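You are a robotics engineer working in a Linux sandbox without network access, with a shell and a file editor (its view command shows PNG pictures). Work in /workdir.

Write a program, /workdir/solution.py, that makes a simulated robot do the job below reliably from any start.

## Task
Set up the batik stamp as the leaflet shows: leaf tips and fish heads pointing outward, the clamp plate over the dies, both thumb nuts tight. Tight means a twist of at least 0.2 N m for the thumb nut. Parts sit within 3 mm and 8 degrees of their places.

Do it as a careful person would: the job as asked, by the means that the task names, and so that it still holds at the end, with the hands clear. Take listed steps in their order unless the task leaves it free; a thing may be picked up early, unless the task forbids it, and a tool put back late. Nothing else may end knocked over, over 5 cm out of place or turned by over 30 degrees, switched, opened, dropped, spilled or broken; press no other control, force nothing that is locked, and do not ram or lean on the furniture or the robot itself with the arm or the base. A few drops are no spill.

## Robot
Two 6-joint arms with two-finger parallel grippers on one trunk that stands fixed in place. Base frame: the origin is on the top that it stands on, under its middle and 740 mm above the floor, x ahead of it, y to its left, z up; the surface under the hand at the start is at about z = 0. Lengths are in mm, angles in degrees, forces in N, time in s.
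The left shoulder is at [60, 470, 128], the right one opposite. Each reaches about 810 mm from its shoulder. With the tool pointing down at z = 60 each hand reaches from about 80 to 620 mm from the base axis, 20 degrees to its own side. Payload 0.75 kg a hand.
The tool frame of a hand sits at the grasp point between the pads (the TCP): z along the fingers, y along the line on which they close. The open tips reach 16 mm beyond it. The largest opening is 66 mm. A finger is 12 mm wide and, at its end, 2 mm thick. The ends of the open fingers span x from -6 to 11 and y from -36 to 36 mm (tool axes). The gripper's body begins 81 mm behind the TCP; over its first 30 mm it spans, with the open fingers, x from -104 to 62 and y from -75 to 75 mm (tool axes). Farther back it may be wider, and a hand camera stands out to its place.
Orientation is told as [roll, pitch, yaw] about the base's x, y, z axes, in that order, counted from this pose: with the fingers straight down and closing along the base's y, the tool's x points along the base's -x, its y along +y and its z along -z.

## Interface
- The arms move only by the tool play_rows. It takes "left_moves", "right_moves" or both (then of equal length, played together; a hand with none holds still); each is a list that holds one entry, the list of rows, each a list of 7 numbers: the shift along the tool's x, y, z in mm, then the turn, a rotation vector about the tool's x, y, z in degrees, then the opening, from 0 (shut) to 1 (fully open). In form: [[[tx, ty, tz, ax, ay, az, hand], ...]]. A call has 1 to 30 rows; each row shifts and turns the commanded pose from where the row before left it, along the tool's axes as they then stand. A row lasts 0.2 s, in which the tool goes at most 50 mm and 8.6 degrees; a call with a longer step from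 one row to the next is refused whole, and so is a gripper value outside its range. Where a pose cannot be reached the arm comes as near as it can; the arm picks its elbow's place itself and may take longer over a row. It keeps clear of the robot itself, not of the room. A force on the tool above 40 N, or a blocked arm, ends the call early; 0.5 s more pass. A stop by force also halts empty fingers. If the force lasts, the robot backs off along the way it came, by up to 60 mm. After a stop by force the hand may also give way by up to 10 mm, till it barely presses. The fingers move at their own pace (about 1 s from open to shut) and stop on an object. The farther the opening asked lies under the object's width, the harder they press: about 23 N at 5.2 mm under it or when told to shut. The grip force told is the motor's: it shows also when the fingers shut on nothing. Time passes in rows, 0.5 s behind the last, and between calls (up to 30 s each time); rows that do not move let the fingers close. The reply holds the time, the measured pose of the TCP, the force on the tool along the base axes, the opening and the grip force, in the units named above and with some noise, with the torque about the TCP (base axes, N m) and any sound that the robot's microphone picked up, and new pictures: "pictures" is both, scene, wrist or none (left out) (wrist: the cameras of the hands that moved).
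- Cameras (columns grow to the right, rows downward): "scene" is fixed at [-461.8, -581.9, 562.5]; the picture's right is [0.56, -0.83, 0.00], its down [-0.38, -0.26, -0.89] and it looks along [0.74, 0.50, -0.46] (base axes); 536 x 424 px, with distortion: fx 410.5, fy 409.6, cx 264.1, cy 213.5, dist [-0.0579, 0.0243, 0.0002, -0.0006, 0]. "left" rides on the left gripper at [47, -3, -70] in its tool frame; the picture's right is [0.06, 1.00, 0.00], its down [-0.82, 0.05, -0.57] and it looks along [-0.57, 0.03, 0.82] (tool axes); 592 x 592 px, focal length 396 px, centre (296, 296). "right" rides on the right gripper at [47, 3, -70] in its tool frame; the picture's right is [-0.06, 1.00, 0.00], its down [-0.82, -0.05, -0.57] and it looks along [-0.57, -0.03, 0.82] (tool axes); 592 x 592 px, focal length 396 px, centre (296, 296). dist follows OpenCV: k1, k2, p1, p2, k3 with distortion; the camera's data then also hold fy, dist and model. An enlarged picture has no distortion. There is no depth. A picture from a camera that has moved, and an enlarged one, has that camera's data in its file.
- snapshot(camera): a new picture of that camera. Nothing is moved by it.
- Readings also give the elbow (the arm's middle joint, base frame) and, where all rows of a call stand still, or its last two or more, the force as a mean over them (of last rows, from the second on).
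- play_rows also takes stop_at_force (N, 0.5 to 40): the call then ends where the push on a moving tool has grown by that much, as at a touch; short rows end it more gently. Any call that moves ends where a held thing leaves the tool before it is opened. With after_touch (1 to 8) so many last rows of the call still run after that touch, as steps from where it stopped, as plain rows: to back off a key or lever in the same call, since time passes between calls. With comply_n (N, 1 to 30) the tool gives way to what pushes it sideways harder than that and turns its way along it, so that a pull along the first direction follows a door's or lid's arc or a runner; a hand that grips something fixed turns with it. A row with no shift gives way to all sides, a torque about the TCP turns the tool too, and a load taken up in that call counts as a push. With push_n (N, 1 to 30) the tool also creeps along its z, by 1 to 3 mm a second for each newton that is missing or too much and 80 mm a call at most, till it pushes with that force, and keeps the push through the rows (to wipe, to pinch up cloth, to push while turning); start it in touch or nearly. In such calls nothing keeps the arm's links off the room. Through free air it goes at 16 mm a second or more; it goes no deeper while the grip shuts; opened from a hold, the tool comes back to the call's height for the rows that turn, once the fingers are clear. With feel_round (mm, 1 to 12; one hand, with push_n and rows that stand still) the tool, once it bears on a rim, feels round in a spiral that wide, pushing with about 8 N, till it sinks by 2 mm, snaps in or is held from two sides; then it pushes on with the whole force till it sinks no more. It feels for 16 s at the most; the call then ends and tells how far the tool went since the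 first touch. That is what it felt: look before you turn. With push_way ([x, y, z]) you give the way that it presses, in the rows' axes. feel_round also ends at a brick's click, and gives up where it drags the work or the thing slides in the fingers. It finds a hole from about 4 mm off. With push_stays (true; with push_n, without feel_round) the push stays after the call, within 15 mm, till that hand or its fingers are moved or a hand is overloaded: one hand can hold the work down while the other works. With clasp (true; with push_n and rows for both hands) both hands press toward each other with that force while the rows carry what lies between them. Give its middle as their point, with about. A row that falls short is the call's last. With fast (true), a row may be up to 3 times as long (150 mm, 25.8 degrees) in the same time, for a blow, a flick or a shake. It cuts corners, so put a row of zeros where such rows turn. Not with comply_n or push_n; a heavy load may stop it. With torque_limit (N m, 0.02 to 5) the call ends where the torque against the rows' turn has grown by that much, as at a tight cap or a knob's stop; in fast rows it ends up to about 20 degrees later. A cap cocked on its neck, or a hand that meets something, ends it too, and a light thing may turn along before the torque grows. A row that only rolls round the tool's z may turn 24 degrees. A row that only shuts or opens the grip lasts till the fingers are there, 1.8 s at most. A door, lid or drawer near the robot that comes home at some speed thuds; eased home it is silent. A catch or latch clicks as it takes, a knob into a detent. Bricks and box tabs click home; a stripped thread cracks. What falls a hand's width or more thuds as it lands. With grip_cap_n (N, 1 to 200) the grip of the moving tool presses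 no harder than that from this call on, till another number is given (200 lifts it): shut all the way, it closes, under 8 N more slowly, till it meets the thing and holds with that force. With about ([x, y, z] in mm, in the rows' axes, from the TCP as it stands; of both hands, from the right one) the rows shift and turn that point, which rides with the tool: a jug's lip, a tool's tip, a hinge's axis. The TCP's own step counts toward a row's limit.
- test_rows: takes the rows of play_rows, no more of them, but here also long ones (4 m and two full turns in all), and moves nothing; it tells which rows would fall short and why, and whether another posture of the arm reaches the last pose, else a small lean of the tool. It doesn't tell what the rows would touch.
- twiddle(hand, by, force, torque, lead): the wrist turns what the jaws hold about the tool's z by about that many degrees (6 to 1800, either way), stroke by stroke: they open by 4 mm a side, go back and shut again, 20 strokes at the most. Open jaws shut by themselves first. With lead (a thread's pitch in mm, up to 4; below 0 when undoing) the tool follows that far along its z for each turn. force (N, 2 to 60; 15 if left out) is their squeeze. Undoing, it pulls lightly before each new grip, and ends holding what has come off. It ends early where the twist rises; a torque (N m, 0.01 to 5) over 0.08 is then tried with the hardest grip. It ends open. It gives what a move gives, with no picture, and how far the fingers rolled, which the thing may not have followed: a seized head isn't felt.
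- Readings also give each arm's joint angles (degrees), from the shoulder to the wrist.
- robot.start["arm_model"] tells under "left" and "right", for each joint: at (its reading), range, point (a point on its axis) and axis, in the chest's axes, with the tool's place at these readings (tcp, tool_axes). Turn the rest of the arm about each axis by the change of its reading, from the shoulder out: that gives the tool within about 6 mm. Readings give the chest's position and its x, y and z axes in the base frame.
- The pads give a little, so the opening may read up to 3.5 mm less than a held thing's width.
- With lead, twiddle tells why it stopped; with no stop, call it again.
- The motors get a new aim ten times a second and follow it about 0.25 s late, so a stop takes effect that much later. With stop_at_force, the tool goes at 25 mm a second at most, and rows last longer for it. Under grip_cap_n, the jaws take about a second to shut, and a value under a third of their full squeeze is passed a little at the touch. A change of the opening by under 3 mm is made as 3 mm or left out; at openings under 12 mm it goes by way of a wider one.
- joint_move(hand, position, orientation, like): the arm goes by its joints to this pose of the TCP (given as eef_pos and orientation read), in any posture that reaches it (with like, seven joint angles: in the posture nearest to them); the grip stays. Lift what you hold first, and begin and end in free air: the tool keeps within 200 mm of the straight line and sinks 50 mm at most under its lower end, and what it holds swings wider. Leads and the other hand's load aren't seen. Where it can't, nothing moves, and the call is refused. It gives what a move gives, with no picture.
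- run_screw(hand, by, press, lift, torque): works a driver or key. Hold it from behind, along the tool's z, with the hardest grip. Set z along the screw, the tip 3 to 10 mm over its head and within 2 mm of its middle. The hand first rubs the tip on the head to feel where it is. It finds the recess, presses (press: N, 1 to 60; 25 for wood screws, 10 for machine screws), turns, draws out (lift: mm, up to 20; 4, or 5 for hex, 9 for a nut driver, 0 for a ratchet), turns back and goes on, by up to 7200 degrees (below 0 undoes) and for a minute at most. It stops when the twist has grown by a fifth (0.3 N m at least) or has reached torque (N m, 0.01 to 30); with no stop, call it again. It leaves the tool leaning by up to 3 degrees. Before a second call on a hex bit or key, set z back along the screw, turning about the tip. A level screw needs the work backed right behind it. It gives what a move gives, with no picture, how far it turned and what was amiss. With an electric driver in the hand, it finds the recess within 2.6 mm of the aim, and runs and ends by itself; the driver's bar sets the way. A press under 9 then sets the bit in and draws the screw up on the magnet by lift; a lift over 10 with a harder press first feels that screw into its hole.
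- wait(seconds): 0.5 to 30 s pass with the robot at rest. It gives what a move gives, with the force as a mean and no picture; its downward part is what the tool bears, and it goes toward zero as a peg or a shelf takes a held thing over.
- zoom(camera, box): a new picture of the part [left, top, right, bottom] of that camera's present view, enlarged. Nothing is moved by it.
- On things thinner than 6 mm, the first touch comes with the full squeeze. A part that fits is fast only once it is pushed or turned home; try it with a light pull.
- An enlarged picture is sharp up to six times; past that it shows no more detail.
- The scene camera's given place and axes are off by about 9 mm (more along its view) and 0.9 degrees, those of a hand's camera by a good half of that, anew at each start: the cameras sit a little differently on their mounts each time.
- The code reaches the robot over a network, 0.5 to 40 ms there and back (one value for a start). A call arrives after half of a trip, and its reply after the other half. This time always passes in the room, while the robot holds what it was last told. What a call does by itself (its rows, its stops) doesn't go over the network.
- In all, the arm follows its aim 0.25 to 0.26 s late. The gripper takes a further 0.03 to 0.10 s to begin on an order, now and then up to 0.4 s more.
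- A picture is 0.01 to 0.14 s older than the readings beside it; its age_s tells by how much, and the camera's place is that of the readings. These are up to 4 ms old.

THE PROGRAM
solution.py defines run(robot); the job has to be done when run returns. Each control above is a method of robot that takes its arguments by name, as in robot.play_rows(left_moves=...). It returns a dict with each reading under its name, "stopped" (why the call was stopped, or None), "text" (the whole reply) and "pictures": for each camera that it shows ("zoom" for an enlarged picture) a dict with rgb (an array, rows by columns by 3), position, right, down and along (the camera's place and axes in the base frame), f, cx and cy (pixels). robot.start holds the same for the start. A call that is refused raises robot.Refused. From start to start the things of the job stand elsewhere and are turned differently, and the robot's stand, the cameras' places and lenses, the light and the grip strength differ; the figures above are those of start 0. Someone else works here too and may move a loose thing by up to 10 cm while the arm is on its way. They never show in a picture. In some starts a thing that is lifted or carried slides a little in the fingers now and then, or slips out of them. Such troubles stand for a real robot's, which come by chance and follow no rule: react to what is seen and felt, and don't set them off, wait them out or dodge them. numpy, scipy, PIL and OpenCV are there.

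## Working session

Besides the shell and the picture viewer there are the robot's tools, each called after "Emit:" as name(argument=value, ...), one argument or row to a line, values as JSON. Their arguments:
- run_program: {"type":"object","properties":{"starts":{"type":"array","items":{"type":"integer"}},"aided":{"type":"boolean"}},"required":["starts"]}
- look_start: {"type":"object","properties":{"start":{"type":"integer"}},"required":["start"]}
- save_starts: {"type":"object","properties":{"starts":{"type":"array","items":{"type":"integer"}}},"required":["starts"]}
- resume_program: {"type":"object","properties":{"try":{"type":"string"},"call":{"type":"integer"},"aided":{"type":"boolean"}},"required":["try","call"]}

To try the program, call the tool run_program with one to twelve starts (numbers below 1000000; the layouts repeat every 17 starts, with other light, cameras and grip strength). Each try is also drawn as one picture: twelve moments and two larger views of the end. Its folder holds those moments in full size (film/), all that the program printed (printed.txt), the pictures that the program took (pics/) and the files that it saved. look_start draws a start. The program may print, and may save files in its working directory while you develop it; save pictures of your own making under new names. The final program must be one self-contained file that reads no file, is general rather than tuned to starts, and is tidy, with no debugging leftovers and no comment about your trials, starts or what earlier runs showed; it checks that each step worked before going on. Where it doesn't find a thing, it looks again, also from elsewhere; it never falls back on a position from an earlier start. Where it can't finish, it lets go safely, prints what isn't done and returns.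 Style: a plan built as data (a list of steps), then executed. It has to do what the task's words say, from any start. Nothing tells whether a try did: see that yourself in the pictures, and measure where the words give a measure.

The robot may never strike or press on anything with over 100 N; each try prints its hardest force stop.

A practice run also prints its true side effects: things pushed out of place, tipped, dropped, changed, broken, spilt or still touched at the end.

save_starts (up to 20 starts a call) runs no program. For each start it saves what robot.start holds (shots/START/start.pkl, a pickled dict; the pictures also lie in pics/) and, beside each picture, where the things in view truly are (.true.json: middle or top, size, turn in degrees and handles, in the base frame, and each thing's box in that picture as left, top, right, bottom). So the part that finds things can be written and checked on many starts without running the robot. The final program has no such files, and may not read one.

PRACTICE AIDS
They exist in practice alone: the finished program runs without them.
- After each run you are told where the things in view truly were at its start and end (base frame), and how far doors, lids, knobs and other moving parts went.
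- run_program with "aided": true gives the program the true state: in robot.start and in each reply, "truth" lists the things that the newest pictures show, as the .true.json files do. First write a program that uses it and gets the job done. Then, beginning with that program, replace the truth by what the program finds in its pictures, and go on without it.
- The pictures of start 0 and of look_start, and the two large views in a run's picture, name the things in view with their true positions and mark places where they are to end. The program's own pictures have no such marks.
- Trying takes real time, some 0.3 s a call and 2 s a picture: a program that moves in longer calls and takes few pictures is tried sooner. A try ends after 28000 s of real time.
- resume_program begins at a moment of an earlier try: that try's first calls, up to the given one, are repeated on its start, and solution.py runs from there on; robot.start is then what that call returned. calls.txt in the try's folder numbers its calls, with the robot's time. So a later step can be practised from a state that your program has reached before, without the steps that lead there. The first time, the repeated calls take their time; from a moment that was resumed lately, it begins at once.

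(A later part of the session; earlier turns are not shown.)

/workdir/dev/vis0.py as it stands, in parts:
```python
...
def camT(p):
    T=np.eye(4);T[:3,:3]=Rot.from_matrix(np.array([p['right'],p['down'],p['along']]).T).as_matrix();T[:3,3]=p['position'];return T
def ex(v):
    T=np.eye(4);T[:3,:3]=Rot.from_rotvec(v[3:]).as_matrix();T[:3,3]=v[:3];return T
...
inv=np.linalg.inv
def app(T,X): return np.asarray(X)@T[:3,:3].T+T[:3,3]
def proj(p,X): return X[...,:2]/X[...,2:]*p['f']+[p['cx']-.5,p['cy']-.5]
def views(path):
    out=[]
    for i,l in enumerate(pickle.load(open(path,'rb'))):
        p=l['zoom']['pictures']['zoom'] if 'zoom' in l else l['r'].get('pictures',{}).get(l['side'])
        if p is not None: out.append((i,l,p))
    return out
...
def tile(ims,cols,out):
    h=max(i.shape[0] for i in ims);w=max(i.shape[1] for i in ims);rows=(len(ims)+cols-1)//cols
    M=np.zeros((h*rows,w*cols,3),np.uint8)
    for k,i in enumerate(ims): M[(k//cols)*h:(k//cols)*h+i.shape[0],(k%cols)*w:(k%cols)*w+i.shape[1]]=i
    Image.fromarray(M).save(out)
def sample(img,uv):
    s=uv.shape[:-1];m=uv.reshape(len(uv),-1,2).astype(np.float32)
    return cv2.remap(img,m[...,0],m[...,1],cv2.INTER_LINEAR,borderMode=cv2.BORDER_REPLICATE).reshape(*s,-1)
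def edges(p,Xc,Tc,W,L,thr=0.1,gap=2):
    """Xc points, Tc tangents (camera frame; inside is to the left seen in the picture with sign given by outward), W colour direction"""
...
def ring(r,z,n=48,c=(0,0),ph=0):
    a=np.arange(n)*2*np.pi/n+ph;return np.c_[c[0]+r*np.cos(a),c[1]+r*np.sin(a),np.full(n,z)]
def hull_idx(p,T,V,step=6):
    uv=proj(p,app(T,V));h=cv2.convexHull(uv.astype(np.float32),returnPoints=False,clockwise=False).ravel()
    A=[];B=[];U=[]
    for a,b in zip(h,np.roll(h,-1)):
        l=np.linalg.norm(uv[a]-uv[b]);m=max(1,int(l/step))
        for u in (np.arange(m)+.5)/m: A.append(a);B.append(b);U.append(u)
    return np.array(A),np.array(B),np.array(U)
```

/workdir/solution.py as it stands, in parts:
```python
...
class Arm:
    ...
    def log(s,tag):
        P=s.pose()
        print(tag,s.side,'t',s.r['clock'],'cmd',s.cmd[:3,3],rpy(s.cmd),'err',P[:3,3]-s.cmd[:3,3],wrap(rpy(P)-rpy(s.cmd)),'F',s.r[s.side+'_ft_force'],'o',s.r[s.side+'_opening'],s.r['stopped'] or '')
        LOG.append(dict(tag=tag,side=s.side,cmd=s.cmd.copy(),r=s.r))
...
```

```bash
cd /workdir; cat dev/vis0.py; cat dev/fitblock.py; cat dev/an4.py
```

```text
import numpy as np, cv2, pickle
from scipy.spatial.transform import Rotation as Rot
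from scipy.ndimage import map_coordinates, gaussian_filter1d
from scipy.optimize import least_squares
from PIL import Image
np.set_printoptions(precision=2,suppress=True,linewidth=170)
def camT(p):
    T=np.eye(4);T[:3,:3]=Rot.from_matrix(np.array([p['right'],p['down'],p['along']]).T).as_matrix();T[:3,3]=p['position'];return T
def ex(v):
    T=np.eye(4);T[:3,:3]=Rot.from_rotvec(v[3:]).as_matrix();T[:3,3]=v[:3];return T
def lg(T): return np.r_[T[:3,3],Rot.from_matrix(T[:3,:3]).as_rotvec()]
inv=np.linalg.inv
def app(T,X): return np.asarray(X)@T[:3,:3].T+T[:3,3]
def proj(p,X): return X[...,:2]/X[...,2:]*p['f']+[p['cx']-.5,p['cy']-.5]
def views(path):
    out=[]
    for i,l in enumerate(pickle.load(open(path,'rb'))):
        p=l['zoom']['pictures']['zoom'] if 'zoom' in l else l['r'].get('pictures',{}).get(l['side'])
        if p is not None: out.append((i,l,p))
    return out
def overlay(p,uvs,scale=2,cols=((255,0,0),(0,255,0),(0,255,255),(255,0,255))):
    im=cv2.resize(p['rgb'],None,fx=scale,fy=scale,interpolation=cv2.INTER_CUBIC).copy()
    for uv,c in zip(uvs,cols):
        for u,v in np.asarray(uv).reshape(-1,2):
            if abs(u)<5000 and abs(v)<5000: cv2.circle(im,(int(round((u+.5)*scale-.5)),int(round((v+.5)*scale-.5))),1,c,-1)
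    return im
def tile(ims,cols,out):
    h=max(i.shape[0] for i in ims);w=max(i.shape[1] for i in ims);rows=(len(ims)+cols-1)//cols
    M=np.zeros((h*rows,w*cols,3),np.uint8)
    for k,i in enumerate(ims): M[(k//cols)*h:(k//cols)*h+i.shape[0],(k%cols)*w:(k%cols)*w+i.shape[1]]=i
    Image.fromarray(M).save(out)
def sample(img,uv):
    s=uv.shape[:-1];m=uv.reshape(len(uv),-1,2).astype(np.float32)
    return cv2.remap(img,m[...,0],m[...,1],cv2.INTER_LINEAR,borderMode=cv2.BORDER_REPLICATE).reshape(*s,-1)
def edges(p,Xc,Tc,W,L,thr=0.1,gap=2):
    """Xc points, Tc tangents (camera frame; inside is to the left seen in the picture with sign given by outward), W colour direction"""
    img=p.setdefault('f32',p['rgb'].astype(np.float32))
    uv=proj(p,Xc);t=proj(p,Xc+Tc*.1)-uv;t/=np.linalg.norm(t,axis=1,keepdims=True)+1e-9
    n=np.c_[t[:,1],-t[:,0]]
    k=np.arange(-L-gap-1,L+gap+2)
    prof=sum(sample(img,(uv+t*o)[:,None]+n[:,None]*k[None,:,None]) for o in(-1,0,1))/3
    F=np.einsum('nmc,nc->nm',np.log(prof+6),W)
    g=gap+1
    s=(F[:,:-2*g]+F[:,1:-2*g+1]+F[:,2:-2*g+2]-F[:,2*g:]-F[:,2*g-1:-1]-F[:,2*g-2:-2])/3
    kk=k[g:-g]
    j=np.argmax(s*(1-.5*(kk/(L+1))**2),1);i=np.arange(len(j))
    win=prof[i[:,None],j[:,None]+np.arange(2*g+1)]
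    cin=win[:,:2].mean(1);cout=win[:,-2:].mean(1);d=cin-cout
    al=np.einsum('nmc,nc->nm',win-cout[:,None],d)/((d*d).sum(1)[:,None]+1e-6)
    off=kk[j]-g+.5+al[:,1:-1].sum(1)
    e=uv+n*off[:,None]
    ok=(s[i,j]>thr)&(np.abs(off-kk[j])<2)&(e>3).all(1)&(e<588).all(1)&(Xc[:,2]>20)&(cin.max(1)>45)&(cout.max(1)>45)
    return e,n,ok,cin,cout
def ring(r,z,n=48,c=(0,0),ph=0):
    a=np.arange(n)*2*np.pi/n+ph;return np.c_[c[0]+r*np.cos(a),c[1]+r*np.sin(a),np.full(n,z)]
def hull_idx(p,T,V,step=6):
    uv=proj(p,app(T,V));h=cv2.convexHull(uv.astype(np.float32),returnPoints=False,clockwise=False).ravel()
    A=[];B=[];U=[]
    for a,b in zip(h,np.roll(h,-1)):
        l=np.linalg.norm(uv[a]-uv[b]);m=max(1,int(l/step))
        for u in (np.arange(m)+.5)/m: A.append(a);B.append(b);U.append(u)
    return np.array(A),np.array(B),np.array(U)
import sys;sys.path.insert(0,'dev')
from vis0 import *
G=dict(R=79,el=116,ew=16,zt=65,zb=47,bx=81,by=120,Rp=52,a0=6,a1=4.5,h1=8.8,h2=11,sd=100,wr=8.05,wz=69,sr=3,sr2=2,sz=85,ch=1.2)
RG=np.array([1,-1,0.]);GB=np.array([0,1,-1.]);RB=np.array([1,0,-1.]);LUM=np.ones(3)/3
def verts(G):
    out={}
    for k in range(7):
        a=np.radians(60*k) if k<6 else 0;c=np.array([np.cos(a),np.sin(a)])*G['Rp']*(k<6)
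        out['peg%d'%k]=np.vstack([ring(G['a0']*2**.5,G['zt'],4,c,a+np.pi/4),ring(G['a0']*2**.5,G['zt']+G['h1'],4,c,a+np.pi/4),ring(G['a1']*2**.5,G['zt']+G['h2'],4,c,a+np.pi/4)])
        out['top%d'%k]=ring(G['a1']*2**.5,G['zt']+G['h2'],4,c,a+np.pi/4)
    out['disc']=np.vstack([ring(G['R'],G['zt'],96),ring(G['R'],G['zb'],96)])
    out['dtop']=ring(G['R'],G['zt'],96)
    box=lambda x,y,z:np.array([[x,y,z],[-x,y,z],[-x,-y,z],[x,-y,z]],float)
    out['ear']=np.vstack([box(G['ew'],G['el'],G['zt']),box(G['ew'],G['el'],G['zb'])])
    out['base']=np.vstack([box(G['bx'],G['by'],G['zb']),box(G['bx'],G['by'],0)])
    for s in(1,-1):
        out['wash%d'%s]=ring(G['wr'],G['wz'],24,(0,s*G['sd']))
        out['stud%d'%s]=np.vstack([ring(G['sr'],G['wz'],24,(0,s*G['sd'])),ring(G['sr'],G['sz']-G['ch'],24,(0,s*G['sd'])),ring(G['sr2'],G['sz'],24,(0,s*G['sd']))])
    return out
WD=dict(peg=GB,top=LUM,dis=RG,dto=LUM,ear=RG,bas=RB,was=-RG,stu=-RG)
def corr(p,T,G,L,fine):
    V=verts(G);out=[]
    for name,v in V.items():
        if not fine and name[:3] in('top','dto','stu'): continue
        if (app(T,v)[:,2]<15).any(): continue
        A,B,U=hull_idx(p,T,v)
        X=v[A]+(v[B]-v[A])*U[:,None];t=v[B]-v[A];t/=np.linalg.norm(t,axis=1)[:,None]
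        keep=np.ones(len(X),bool)
        if name in('disc','dtop'): keep=np.abs(X[:,0])>28
        if name=='dtop':
            c=inv(T)[:3,3];keep&=((c-X)[:,:2]*X[:,:2]).sum(1)/79>25
        if name=='ear': keep=(np.abs(X[:,1])>90)&((np.abs(X[:,1])<107)|(np.abs(X[:,0])<9))&(np.abs(t[:,2])<.5)
        if name=='base': keep=(np.abs(t[:,2])<.5)&(np.abs(X[:,0])>25)&(np.abs(X[:,1])>50)
        if name[:4]=='stud': keep=(X[:,2]>80)
        e,n,ok,ci,co=edges(p,app(T,X),t@T[:3,:3].T,np.tile(WD[name[:3]],(len(X),1)),L if name[:3]!='top' else 2,thr=.12)
        ok&=keep
        out.append((name,A[ok],B[ok],U[ok],e[ok],n[ok]))
    return out
def resid(p,T,V,C):
    return np.concatenate([((proj(p,app(T,V[nm][A]+(V[nm][B]-V[nm][A])*U[:,None]))-e)*n).sum(1) for nm,A,B,U,e,n in C])
def fitpose(p,T,G,Ls):
    V=verts(G)
    for L in Ls:
        C=corr(p,T,G,L,L<=4)
        r=least_squares(lambda x:resid(p,T@ex(x),V,C),np.zeros(6),loss='cauchy',f_scale=max(.5,L/5),x_scale=[1,1,1,.01,.01,.01],max_nfev=15)
        T=T@ex(r.x)
    return T,C,resid(p,T,V,C)
if __name__=='__main__':
    VS=[v for v in views('runs/005_start1/log.pkl') if v[0]<=22 and 'zoom' not in v[1]]
    B=ex(np.array([225,-50,0,0,0,0.]))
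    Ts=[]
    for i,l,p in VS:
        T,C,r=fitpose(p,inv(camT(p))@B,G,[40,30,20,20,12,8,8,5])
        Ts.append(T);print(i,len(r),np.median(abs(r)))
    free=[k for k in G if k not in('R','sz')]
    for L in (8,6,4,3,3):
        Cs=[corr(v[2],T,G,L,True) for v,T in zip(VS,Ts)]
        def f(x):
            g=dict(G);g.update({k:G[k]+d for k,d in zip(free,x)});V=verts(g)
            return np.concatenate([resid(v[2],T@ex(x[len(free)+6*j:][:6]),V,C) for j,(v,T,C) in enumerate(zip(VS,Ts,Cs))]+[x[:len(free)]*.3])
        x=np.zeros(len(free)+6*len(VS))
        for it in range(3):
            r0=f(x);J=np.array([(f(x+1e-5*e)-r0)/1e-5 for e in np.eye(len(x))]).T
            w=1/(1+(r0/(L/5))**2);x-=np.linalg.solve(J.T@(J*w[:,None]),J.T@(w*r0))
        G.update({k:G[k]+d for k,d in zip(free,x)});Ts=[T@ex(x[len(free)+6*j:][:6]) for j,T in enumerate(Ts)]
        print({k:round(float(v),2) for k,v in G.items()},np.median(abs(f(x))))
    pickle.dump((G,[(v[0],T) for v,T in zip(VS,Ts)]),open('dev/block1.pkl','wb'))
    ims=[]
    for (i,l,p),T in list(zip(VS,Ts))[::3]:
        C=corr(p,T,G,3,True);V=verts(G)
        ims.append(overlay(p,[np.vstack([c[4] for c in C]),np.vstack([proj(p,app(T,V[nm][A]+(V[nm][B]-V[nm][A])*U[:,None])) for nm,A,B,U,e,n in C])],1))
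    tile(ims,3,'pics/m1.png')
import sys;sys.path.insert(0,'dev')
from vis0 import *
from kin0 import Kin
st=pickle.load(open('shots/1/start.pkl','rb'))
D=pickle.load(open('dev/err1.pkl','rb'))
for side in('right','left'):
    K=Kin(st,side);d=[x for x in D if x[2]==side]
    Q=[K.ik(x[4],np.array(x[3])[[0,1,3,4,5,6]]) for x in d]
    def tq(q):
        T,P,X=K.chain(q)
        pts=[(.8,(P[1]+P[2])/2,2),(.7,(P[2]+P[4])/2,3),(.9,(P[4]+T[:3,3])/2,6)]
        return np.array([sum(m*np.cross(c-P[j],[0,0,-9.81])@X[j]/1000 for m,c,n in pts if j<n) for j in range(6)])
    TQ=[tq(q) for q in Q]
    for mode in ('off','off+flex','off+flex+base'):
        def f(x):
            r=[]
            for x_,q,t in zip(d,Q,TQ):
                dq=x[:6]+(x[12:18]*t if 'flex' in mode else 0)
                C=K.fk(q+dq)@inv(K.fk(q))@x_[4]@x_[6]@ex(x[6:12])
                if 'base' in mode: C=ex(x[18:24])@C
                e=inv(C@inv(x_[6]))@x_[5]@inv(x_[6]);r.append(np.r_[e[:3,3],np.degrees(lg(e)[3:])*3])
            return np.r_[np.ravel(r),x[:6]*.05,x[6:9]*.05,x[9:12]*20,x[12:18]*.1,x[18:21]*.1,x[21:]*20]
        r=least_squares(f,np.zeros(24));x=r.x
        e=r.fun[:6*len(d)].reshape(-1,6)
        print(side,mode,'off',x[:6],'cam',x[6:9],np.degrees(x[9:12]),'flex',x[12:18],'base',x[18:21],np.degrees(x[21:]),'\n   rms',e.std(0)/[1,1,1,3,3,3],'max',abs(e).max(0)/[1,1,1,3,3,3])
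```

```bash
cd /workdir; cat > /tmp/a.py <<'E'
import sys;sys.path.insert(0,'dev')
from vis0 import *
for run in('007','008'):
    V=views(f'runs/{run}_start1/log.pkl')
    for i,l,p in V: print(run,i,l['tag'],l['side'],np.round(p['position']),round(p['f']))
E
python3 /tmp/a.py; sed -n '/^def run2/,$p' solution.py; cat shots/1/pics/000_scene.true.json | head -c 3000
```

```text
007 3 leaf die left [231. 210. 158.] 396
007 4 leaf diez left [231. 210. 158.] 901
007 5 leaf die left [272. 270. 154.] 396
007 6 leaf diez left [272. 270. 154.] 901
007 7 leaf die left [339. 258. 153.] 396
007 8 leaf diez left [339. 258. 153.] 901
007 9 leaf die left [260. 311. 120.] 396
007 10 leaf diez left [260. 311. 120.] 901
007 11 leaf die left [279. 213. 173.] 396
007 12 leaf diez left [279. 213. 173.] 901
007 13 leaf die left [269. 160. 154.] 396
007 14 leaf diez left [269. 160. 154.] 901
007 17 fish die left [ 54. 184. 158.] 396
007 18 fish diez left [ 54. 184. 158.] 901
007 19 fish die left [ 92. 244. 154.] 396
007 20 fish diez left [ 92. 244. 154.] 901
007 21 fish die left [160. 233. 154.] 396
007 22 fish diez left [160. 233. 154.] 901
007 23 fish die left [ 81. 282. 120.] 396
007 24 fish diez left [ 81. 282. 120.] 901
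007 25 fish die left [100. 189. 172.] 396
007 26 fish diez left [100. 189. 172.] 901
007 27 fish die left [ 89. 136. 152.] 396
007 28 fish diez left [ 89. 136. 152.] 901
008 3 fish die left [ 49. 272. 156.] 396
008 4 fish diez left [ 49. 272. 156.] 901
008 5 fish die left [ 89. 332. 154.] 396
008 6 fish diez left [ 89. 332. 154.] 901
008 7 fish die left [157. 321. 152.] 396
008 8 fish diez left [157. 321. 152.] 901
008 9 fish die left [ 77. 371. 120.] 396
008 10 fish diez left [ 77. 371. 120.] 901
008 11 fish die left [ 97. 276. 172.] 396
008 12 fish diez left [ 97. 276. 172.] 901
008 13 fish die left [ 85. 224. 153.] 396
008 14 fish diez left [ 85. 224. 153.] 901
008 17 flower die left [411.  39. 162.] 396
008 18 flower diez left [411.  39. 162.] 901
008 19 flower die left [381.  54. 163.] 396
008 20 flower diez left [381.  54. 163.] 901
008 21 flower die left [345.  46. 164.] 396
008 22 flower diez left [345.  46. 164.] 901
008 23 flower die left [345.  46. 164.] 396
008 24 flower diez left [345.  46. 164.] 901
008 28 nut right [  39. -251.  136.] 396
008 29 nutz right [  39. -251.  136.] 901
008 30 nut right [  41. -287.  100.] 396
008 31 nutz right [  41. -287.  100.] 901
008 32 nut right [ -13. -222.  132.] 396
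008 33 nutz right [ -13. -222.  132.] 901
008 34 nut right [  94. -224.  134.] 396
008 35 nutz right [  94. -224.  134.] 901
008 37 plate right [ 247. -310.  217.] 396
008 38 plate right [ 284. -378.  215.] 396
008 39 plate right [ 358. -381.  213.] 396
008 40 plate right [ 265. -413.  157.] 396
008 41 plate right [ 286. -244.  214.] 396
008 42 plate right [ 321. -300.  157.] 396
008 45 fingers left [351. 494. 218.] 396
008 46 fingers left [351. 494. 218.] 396
008 47 fingers left [352. 494. 218.] 396
008 48 fingers left [352. 494. 218.] 396
008 49 fingers left [352. 494. 219.] 396
008 50 fingers left [352. 494. 219.] 396
008 51 fingers right [ 351. -494.  218.] 396
008 52 fingers right [ 351. -494.  218.] 396
008 53 fingers right [ 351. -494.  218.] 396
008 54 fingers right [ 351. -494.  218.] 396
008 55 fingers right [ 351. -494.  218.] 396
008 56 fingers right [ 351. -494.  218.] 396
008 58 grip right [ 245. -236.  184.] 396
008 60 grip right [ 245. -235.  184.] 396
def run2(robot):
    tr=robot.start['truth']
    get=lambda n:[np.array(t['centre']) for t in tr if t['name']==n]
    L=Arm(robot,'left');R=Arm(robot,'right')
    def look(A,P,yaw,back,up,tag,pitch=0,roll=0,z=True):
        Rm=Rot.from_euler('z',yaw,degrees=True).as_matrix()@Rot.from_euler('xy',[roll,pitch],degrees=True).as_matrix()
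        T=np.eye(4);T[:3,:3]=Rm@R0;T[:3,3]=np.array(P)+Rm@[-back,0,up]
        try: A.go(T,tag,hold=2,pictures='wrist')
        except Short: return
        if z: zoom(robot,A,[166,40,426,300],tag+'z')
    R.go(mk([250,-300,200],[0,0,30]),'park')
    L.go(mk([250,250,200],[0,0,0]),'park')
    for name,idx in (('fish die',2),('flower die',0)):
        P=get(name)[idx]+[0,0,10];A=L
        A.go(mk([P[0]-20,P[1],150],[0,0,0]),'via')
        for yaw,back,up,pitch in [(0,15,60,0),(-70,15,60,0),(-140,15,60,0),(-70,5,60,-25) ,(0,5,70,15),(60,15,60,0)]:
            if name=='flower die':
                if pitch!=0: continue
                yaw=-130-yaw*.5+(yaw>0)*100
            look(A,P+[0,0,20*(name=='flower die')],yaw,back,up,name,pitch)
        A.go(mk([P[0]-20,P[1],150],[0,0,0]),'via')
    L.go(mk([250,250,200],[0,0,0]),'park')
    R.go(mk([200,-250,200],[0,0,90]),'via')
    for yaw,back,up,pitch in [(90,15,50,0),(90,5,50,-25),(30,15,50,0),(150,15,50,0)]:
        look(R,[61,-330,14],yaw,back,up,'nut',pitch) if 0 else look(R,get('thumb nut')[0]+[0,0,7],yaw,back,up,'nut',pitch)
    R.go(mk([200,-250,200],[0,0,90]),'via')
    pl=get('clamp plate')[0]
    for yaw,back,up,pitch in [(0,30,130,0),(60,30,130,0),(120,30,130,0),(60,0,110,-25),(-60,30,130,0),(100,-60,70,0)]:
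        look(R,pl,yaw,back,up,'plate',pitch,z=False)
    R.go(mk([400,-500,150],[0,0,0]),'via')
    L.go(mk([400,500,150],[0,0,0]),'via')
    for A in (L,R):
        for o in (1,.75,.5,.25,0,1):
            A.open=o;A.go(A.cmd,'fingers',hold=6,pictures='wrist')
    L.go(mk([250,150,150],[0,0,0]),'via')
    R.go(mk([250,-150,170],[0,-45,90]),'grip',pictures='both')
    L.go(mk([250,150,150],[0,0,-90]),'via')
    R.go(mk([250,-150,170],[0,-45,90]),'grip',pictures='both')
{"time_s": 0.0, "things": [{"name": "flower die", "centre": [374.0, -6.0, 14.0], "size": [40.0, 40.0, 27.0], "yaw": 123.0, "tilt": 0, "foot_top_z": [0.0, 27.0], "box": [151, 250, 170, 269]}, {"name": "leaf die", "centre": [344.0, 116.0, 14.0], "size": [40.0, 40.0, 27.0], "yaw": -19.0, "tilt": 0, "foot_top_z": [0.0, 27.0], "box": [153, 283, 174, 304]}, {"name": "fish die", "centre": [398.0, -109.0, 14.0], "size": [40.0, 40.0, 27.0], "yaw": -71.0, "tilt": 0, "foot_top_z": [0.0, 27.0], "box": [151, 227, 168, 243]}, {"name": "leaf die", "centre": [296.0, 216.0, 14.0], "size": [40.0, 40.0, 27.0], "yaw": 64.0, "tilt": 0, "foot_top_z": [0.0, 27.0], "box": [168, 318, 191, 342]}, {"name": "fish die", "centre": [116.0, 189.0, 14.0], "size": [40.0, 40.0, 27.0], "yaw": 2.0, "tilt": 0, "foot_top_z": [0.0, 27.0], "box": [267, 306, 288, 330]}, {"name": "leaf die", "centre": [402.0, 236.0, 14.0], "size": [40.0, 40.0, 27.0], "yaw": -113.0, "tilt": 0, "foot_top_z": [0.0, 27.0], "box": [106, 325, 130, 350]}, {"name": "fish die", "centre": [113.0, 277.0, 14.0], "size": [40.0, 40.0, 27.0], "yaw": 130.0, "tilt": 0, "foot_top_z": [0.0, 27.0], "box": [270, 342, 293, 368]}, {"name": "clamp plate", "centre": [326.0, -313.0, 15.0], "size": [232.0, 158.0, 5.0], "yaw": -77.0, "tilt": 0, "foot_top_z": [12.0, 17.0], "box": [170, 179, 225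, 213]}, {"name": "thumb nut", "centre": [41.0, -191.0, 7.0], "size": [26.0, 26.0, 14.0], "yaw": -148.0, "tilt": 0, "foot_top_z": [0.0, 14.0], "box": [296, 214, 306, 223]}, {"name": "stamp block", "centre": [225.0, -50.0, 45.0], "size": [232.0, 158.0, 79.0], "yaw": -90.0, "tilt": 0, "foot_top_z": [6.0, 85.0], "box": [191, 200, 261, 264]}, {"name": "star die", "centre": [252.0, 144.0, 14.0], "size": [40.0, 40.0, 27.0], "yaw": -50.0, "tilt": 0, "foot_top_z": [0.0, 27.0], "box": [197, 292, 218, 314]}, {"name": "star die", "centre": [250.0, 286.0, 14.0], "size": [40.0, 40.0, 27.0], "yaw": -80.0, "tilt": 0, "foot_top_z": [0.0, 27.0], "box": [188, 346, 212, 373]}, {"name": "leaflet", "centre": [583.0, -83.0, 133.0], "size": [420.0, 193.0, 265.0], "yaw": -98.0, "tilt": 0, "foot_top_z": [0.0, 265.0], "box": [-12, 116, 150, 306]}, {"name": "plate rest", "centre": [326.0, -313.0, 6.0], "size": [130.0, 110.0, 12.0], "yaw": -77.0, "tilt": 0, "foot_top_z": [0.0, 12.0], "box": [179, 188, 220, 214]}]}
```

```bash
cd /workdir; cat > /tmp/a.py <<'E'
import sys;sys.path.insert(0,'dev')
from vis0 import *
V={i:p for i,l,p in views('runs/008_start1/log.pkl')}
tile([V[i]['rgb'] for i in (4,10,12,18,20,24)],3,'pics/m1.png')
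tile([V[i]['rgb'] for i in (29,31,33,37,40,42)],3,'pics/m2.png')
tile([V[i]['rgb'] for i in (45,47,49,51,58,60)],3,'pics/m3.png')
E
python3 /tmp/a.py
```

```text
(no output)
```

View /workdir/pics/m1.png

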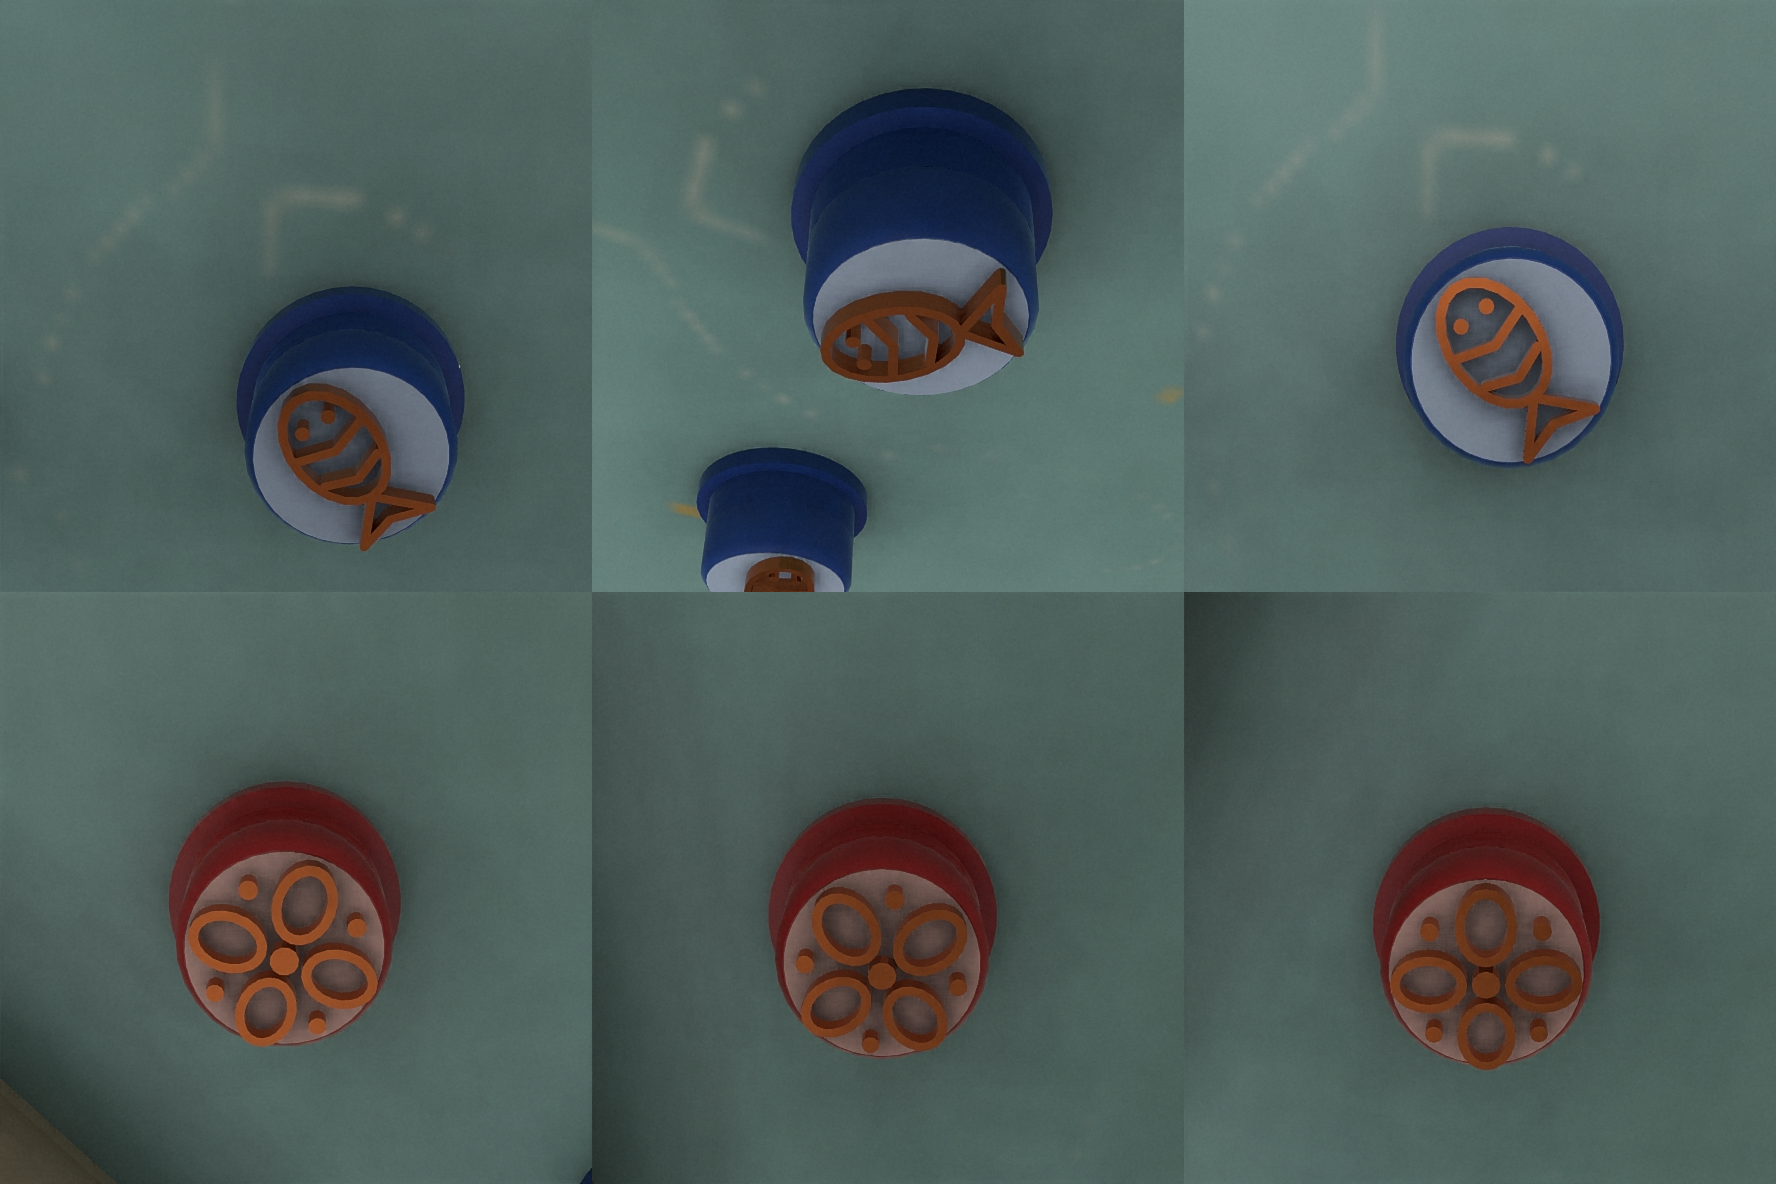

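View /workdir/pics/m2.png

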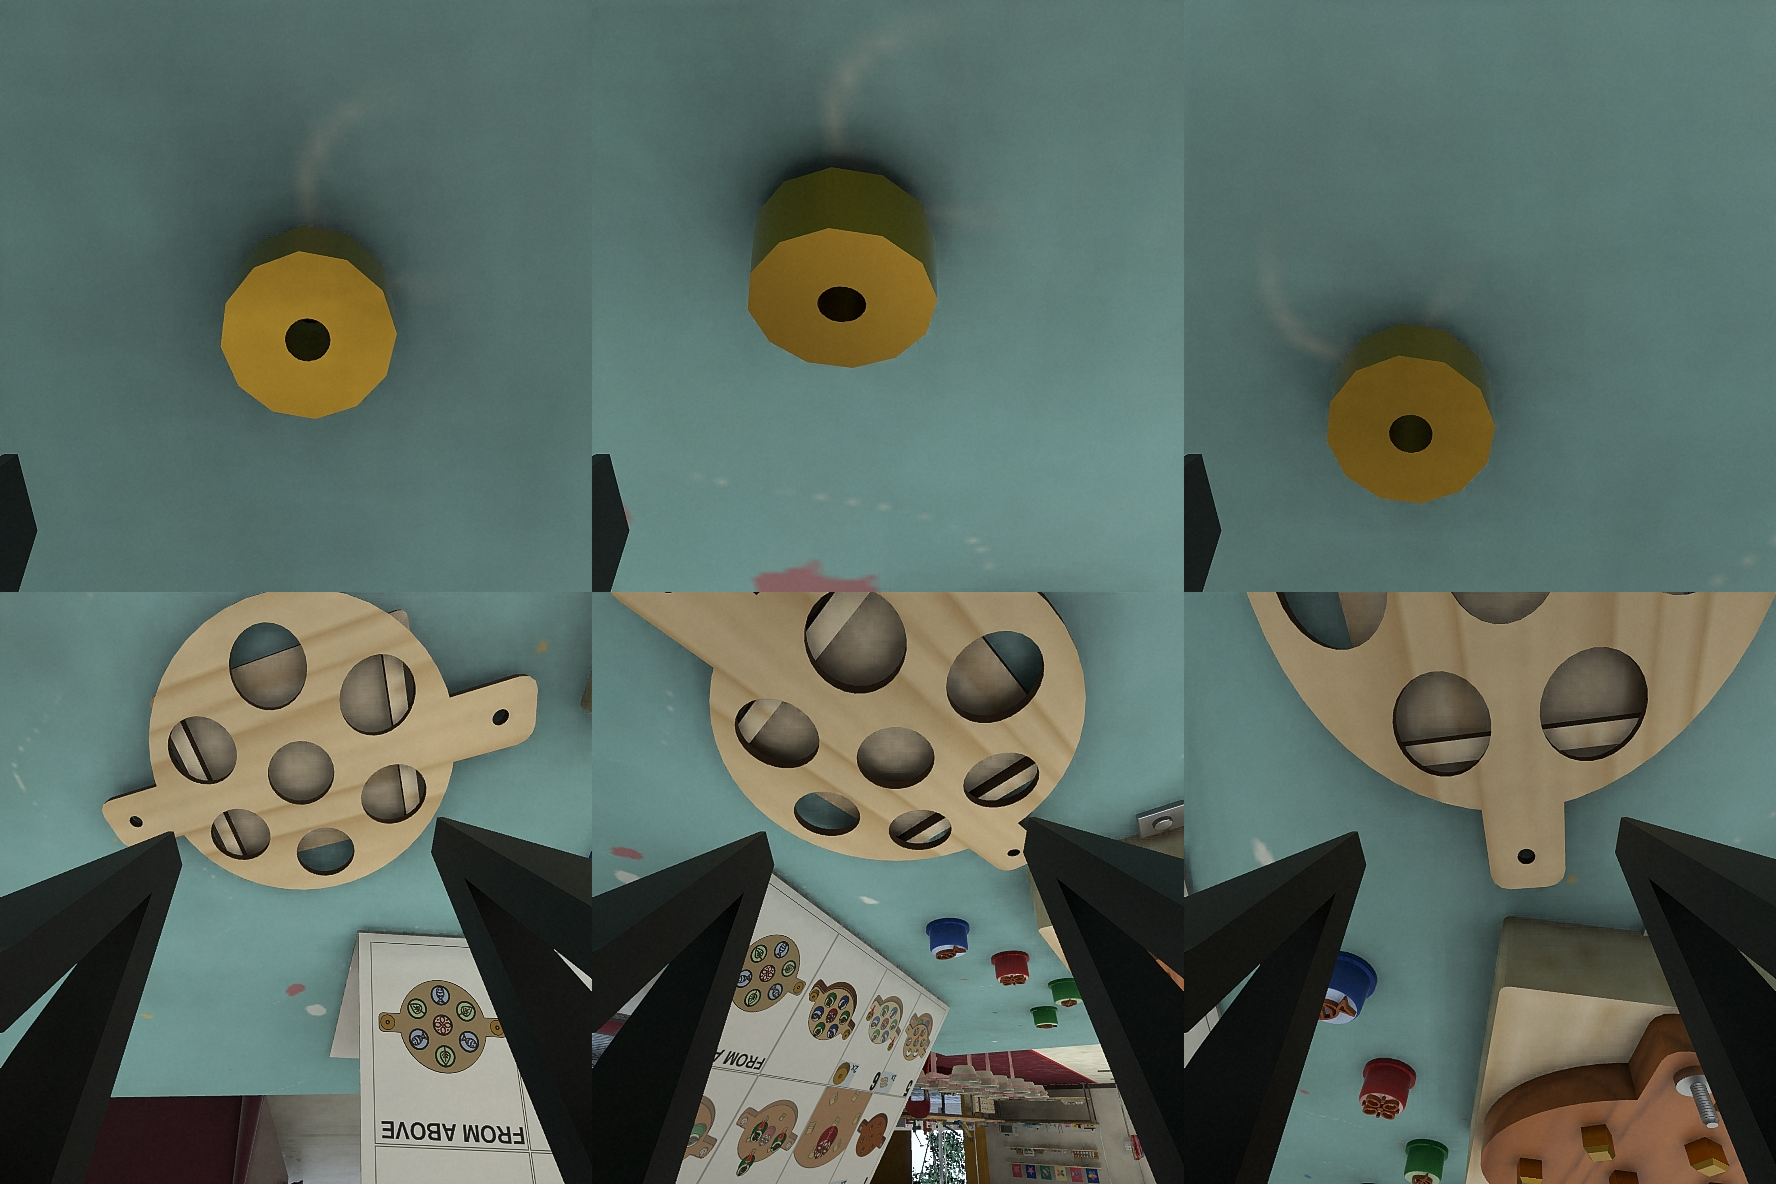

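View /workdir/pics/m3.png

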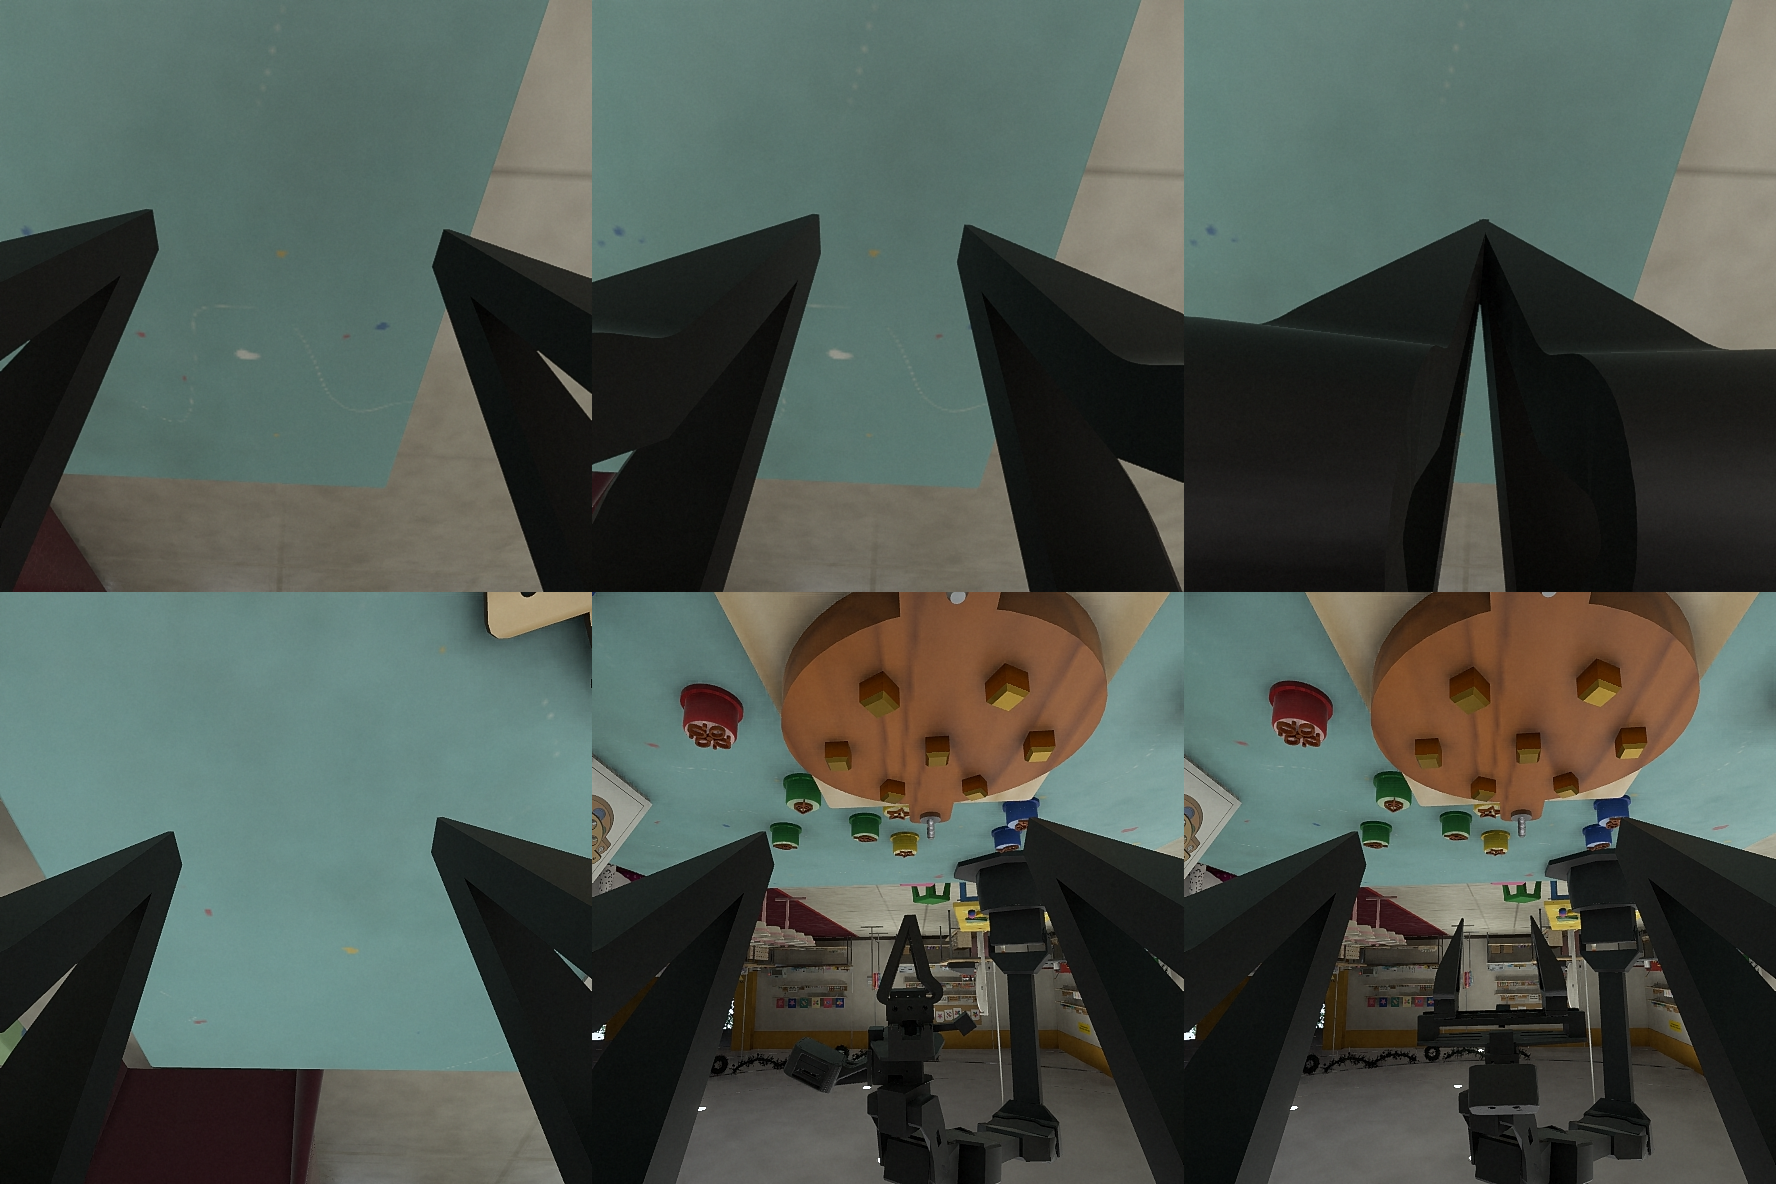

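```bash
cd /workdir; cat > dev/fitdie.py <<'E'
import sys;sys.path.insert(0,'dev')
from vis0 import *
G=dict(rf=20,zf=4,rb=17,zb=21.5,rt=16,zt=23)
def verts(G):
    return dict(fl=np.vstack([ring(G['rf'],0,96),ring(G['rf'],G['zf'],96)]),
      body=np.vstack([ring(G['rb'],G['zf'],96),ring(G['rb'],G['zb'],96),ring(G['rt'],G['zt'],96)]),
      top=ring(G['rt'],G['zt'],96))
COL={'fish':np.array([-.5,-.5,1]),'flow':np.array([1,-.5,-.5]),'leaf':np.array([-.5,1,-.5])}
def corr(p,T,G,L,kind):
    V=verts(G);out=[]
    hull={k:cv2.convexHull(proj(p,app(T,v)).astype(np.float32)) for k,v in V.items()}
    for name,v in V.items():
        A,B,U=hull_idx(p,T,v,4)
        X=v[A]+(v[B]-v[A])*U[:,None];t=v[B]-v[A];t/=np.linalg.norm(t,axis=1)[:,None]
        uv=proj(p,app(T,X))
        ds={k:np.array([cv2.pointPolygonTest(h,(float(a),float(b)),True) for a,b in uv]) for k,h in hull.items()}
        keep={'fl':ds['body']<-2,'body':(ds['fl']<-2)&(ds['top']<-3),'top':ds['body']>5}[name]
        W=COL[kind] if name!='top' else np.ones(3)/3
        e,n,ok,ci,co=edges(p,app(T,X),t@T[:3,:3].T,np.tile(W,(len(X),1)),L,thr=.12)
        ok&=keep
        out.append((name,A[ok],B[ok],U[ok],e[ok],n[ok]))
    return out
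def resid(p,T,V,C):
    return np.concatenate([((proj(p,app(T,V[nm][A]+(V[nm][B]-V[nm][A])*U[:,None]))-e)*n).sum(1) for nm,A,B,U,e,n in C])
def init(p,kind):
    im=np.log(p['rgb'].astype(np.float32)+6)@COL[kind].astype(np.float32)
    if kind=='leaf': m=im>.45
    else: m=im>.5
    m=cv2.morphologyEx(m.astype(np.uint8),cv2.MORPH_OPEN,np.ones((3,3)))
    n,lab,st,ce=cv2.connectedComponentsWithStats(m);k=1+np.argmax(st[1:,4]);x,y,w,h,_=st[k]
    C=camT(p);d=p['f']*40/w;u=np.array([x+w/2,y+w*.42])
    X=app(C,np.r_[(u-296)/p['f']*0+(u-[p['cx'],p['cy']])/p['f']*d,d])
    return inv(C)@ex(np.r_[X,0,0,0])
if __name__=='__main__':
    VS=[v for v in views('runs/008_start1/log.pkl') if v[1]['tag'].endswith('diez') and v[0]!=24]+[v for v in views('runs/007_start1/log.pkl') if v[1]['tag']=='leaf diez']
    Ts=[]
    for i,l,p in VS:
        T=init(p,l['tag'][:4]);V=verts(G)
        for L in (30,20,12,8,5,5):
            C=corr(p,T,G,L,l['tag'][:4])
            r=least_squares(lambda x:np.r_[resid(p,T@ex(x),V,C),x[3:]*(1000 if L>10 else 30)],np.zeros(6),loss='cauchy',f_scale=L/4,x_scale=[1,1,1,.01,.01,.01],max_nfev=15);T=T@ex(r.x)
        Ts.append(T);print(i,l['tag'],len(r.fun),np.median(abs(r.fun)),(camT(p)@T)[:3,3])
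    free=[k for k in G if k not in('rf',)]
    for L in (6,4,3,3):
        Cs=[corr(v[2],T,G,L,v[1]['tag'][:4]) for v,T in zip(VS,Ts)]
        def f(x):
            g=dict(G);g.update({k:G[k]+d for k,d in zip(free,x)});V=verts(g)
            return np.concatenate([resid(v[2],T@ex(x[len(free)+6*j:][:6]),V,C) for j,(v,T,C) in enumerate(zip(VS,Ts,Cs))]+[x[:len(free)]*.3,x[len(free)+5::6]*100])
        x=np.zeros(len(free)+6*len(VS))
        for it in range(3):
            r0=f(x);J=np.array([(f(x+1e-5*e)-r0)/1e-5 for e in np.eye(len(x))]).T
            w=1/(1+(r0/(L/5))**2);x-=np.linalg.solve(J.T@(J*w[:,None]),J.T@(w*r0))
        G.update({k:G[k]+d for k,d in zip(free,x)});Ts=[T@ex(x[len(free)+6*j:][:6]) for j,T in enumerate(Ts)]
        print({k:round(float(v),2) for k,v in G.items()},np.median(abs(f(x))))
    pickle.dump((G,Ts),open('dev/die1.pkl','wb'))
    ims=[]
    for (i,l,p),T in list(zip(VS,Ts)):
        g=np.arange(-200,200)/10+.05;X=np.stack([*np.meshgrid(g,-g),np.full((400,400),27.)],-1)
        ims.append(sample(p['rgb'],proj(p,app(T,X))))
    tile(ims,5,'pics/m1.png')
E
python3 dev/fitdie.py
```

```text
4 fish diez 127 0.582666324962329 [115.97 283.86   3.41]
6 fish diez 147 0.38358217013568424 [116.98 284.71   3.01]
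8 fish diez 149 0.40130139754109323 [117.96 283.15   3.17]
10 fish diez 179 0.5227784395129156 [116.35 286.86   2.27]
12 fish diez 149 0.36175160602587986 [112.96 283.81   3.09]
14 fish diez 126 0.5730977043833789 [115.33 282.13   3.77]
18 flower diez 125 0.8309572199836592 [376.21   0.06   2.86]
20 flower diez 125 0.7124952314291805 [376.38   0.6    2.54]
22 flower diez 124 0.7106013874889214 [376.22   0.77   2.55]
4 leaf diez 126 0.5336484349493225 [295.74 221.78   2.63]
6 leaf diez 157 0.4676758526184276 [297.07 221.84   3.34]
8 leaf diez 146 0.41303009515142386 [298.2  220.79   2.32]
10 leaf diez 165 0.6478230420271405 [293.36 219.3    0.07]
12 leaf diez 147 0.4333651987616059 [294.89 221.04   2.57]
14 leaf diez 126 0.4823213873052006 [295.66 220.25   2.83]
{'rf': 20.0, 'zf': 4.01, 'rb': 16.95, 'zb': 21.56, 'rt': 15.47, 'zt': 24.27} 0.7370864598019023
{'rf': 20.0, 'zf': 4.17, 'rb': 16.97, 'zb': 21.51, 'rt': 15.48, 'zt': 24.18} 0.1717779904514007
{'rf': 20.0, 'zf': 4.18, 'rb': 16.97, 'zb': 21.5, 'rt': 15.48, 'zt': 24.16} 0.16504661508806068
{'rf': 20.0, 'zf': 4.18, 'rb': 16.97, 'zb': 21.5, 'rt': 15.48, 'zt': 24.16} 0.1666549463455793
```

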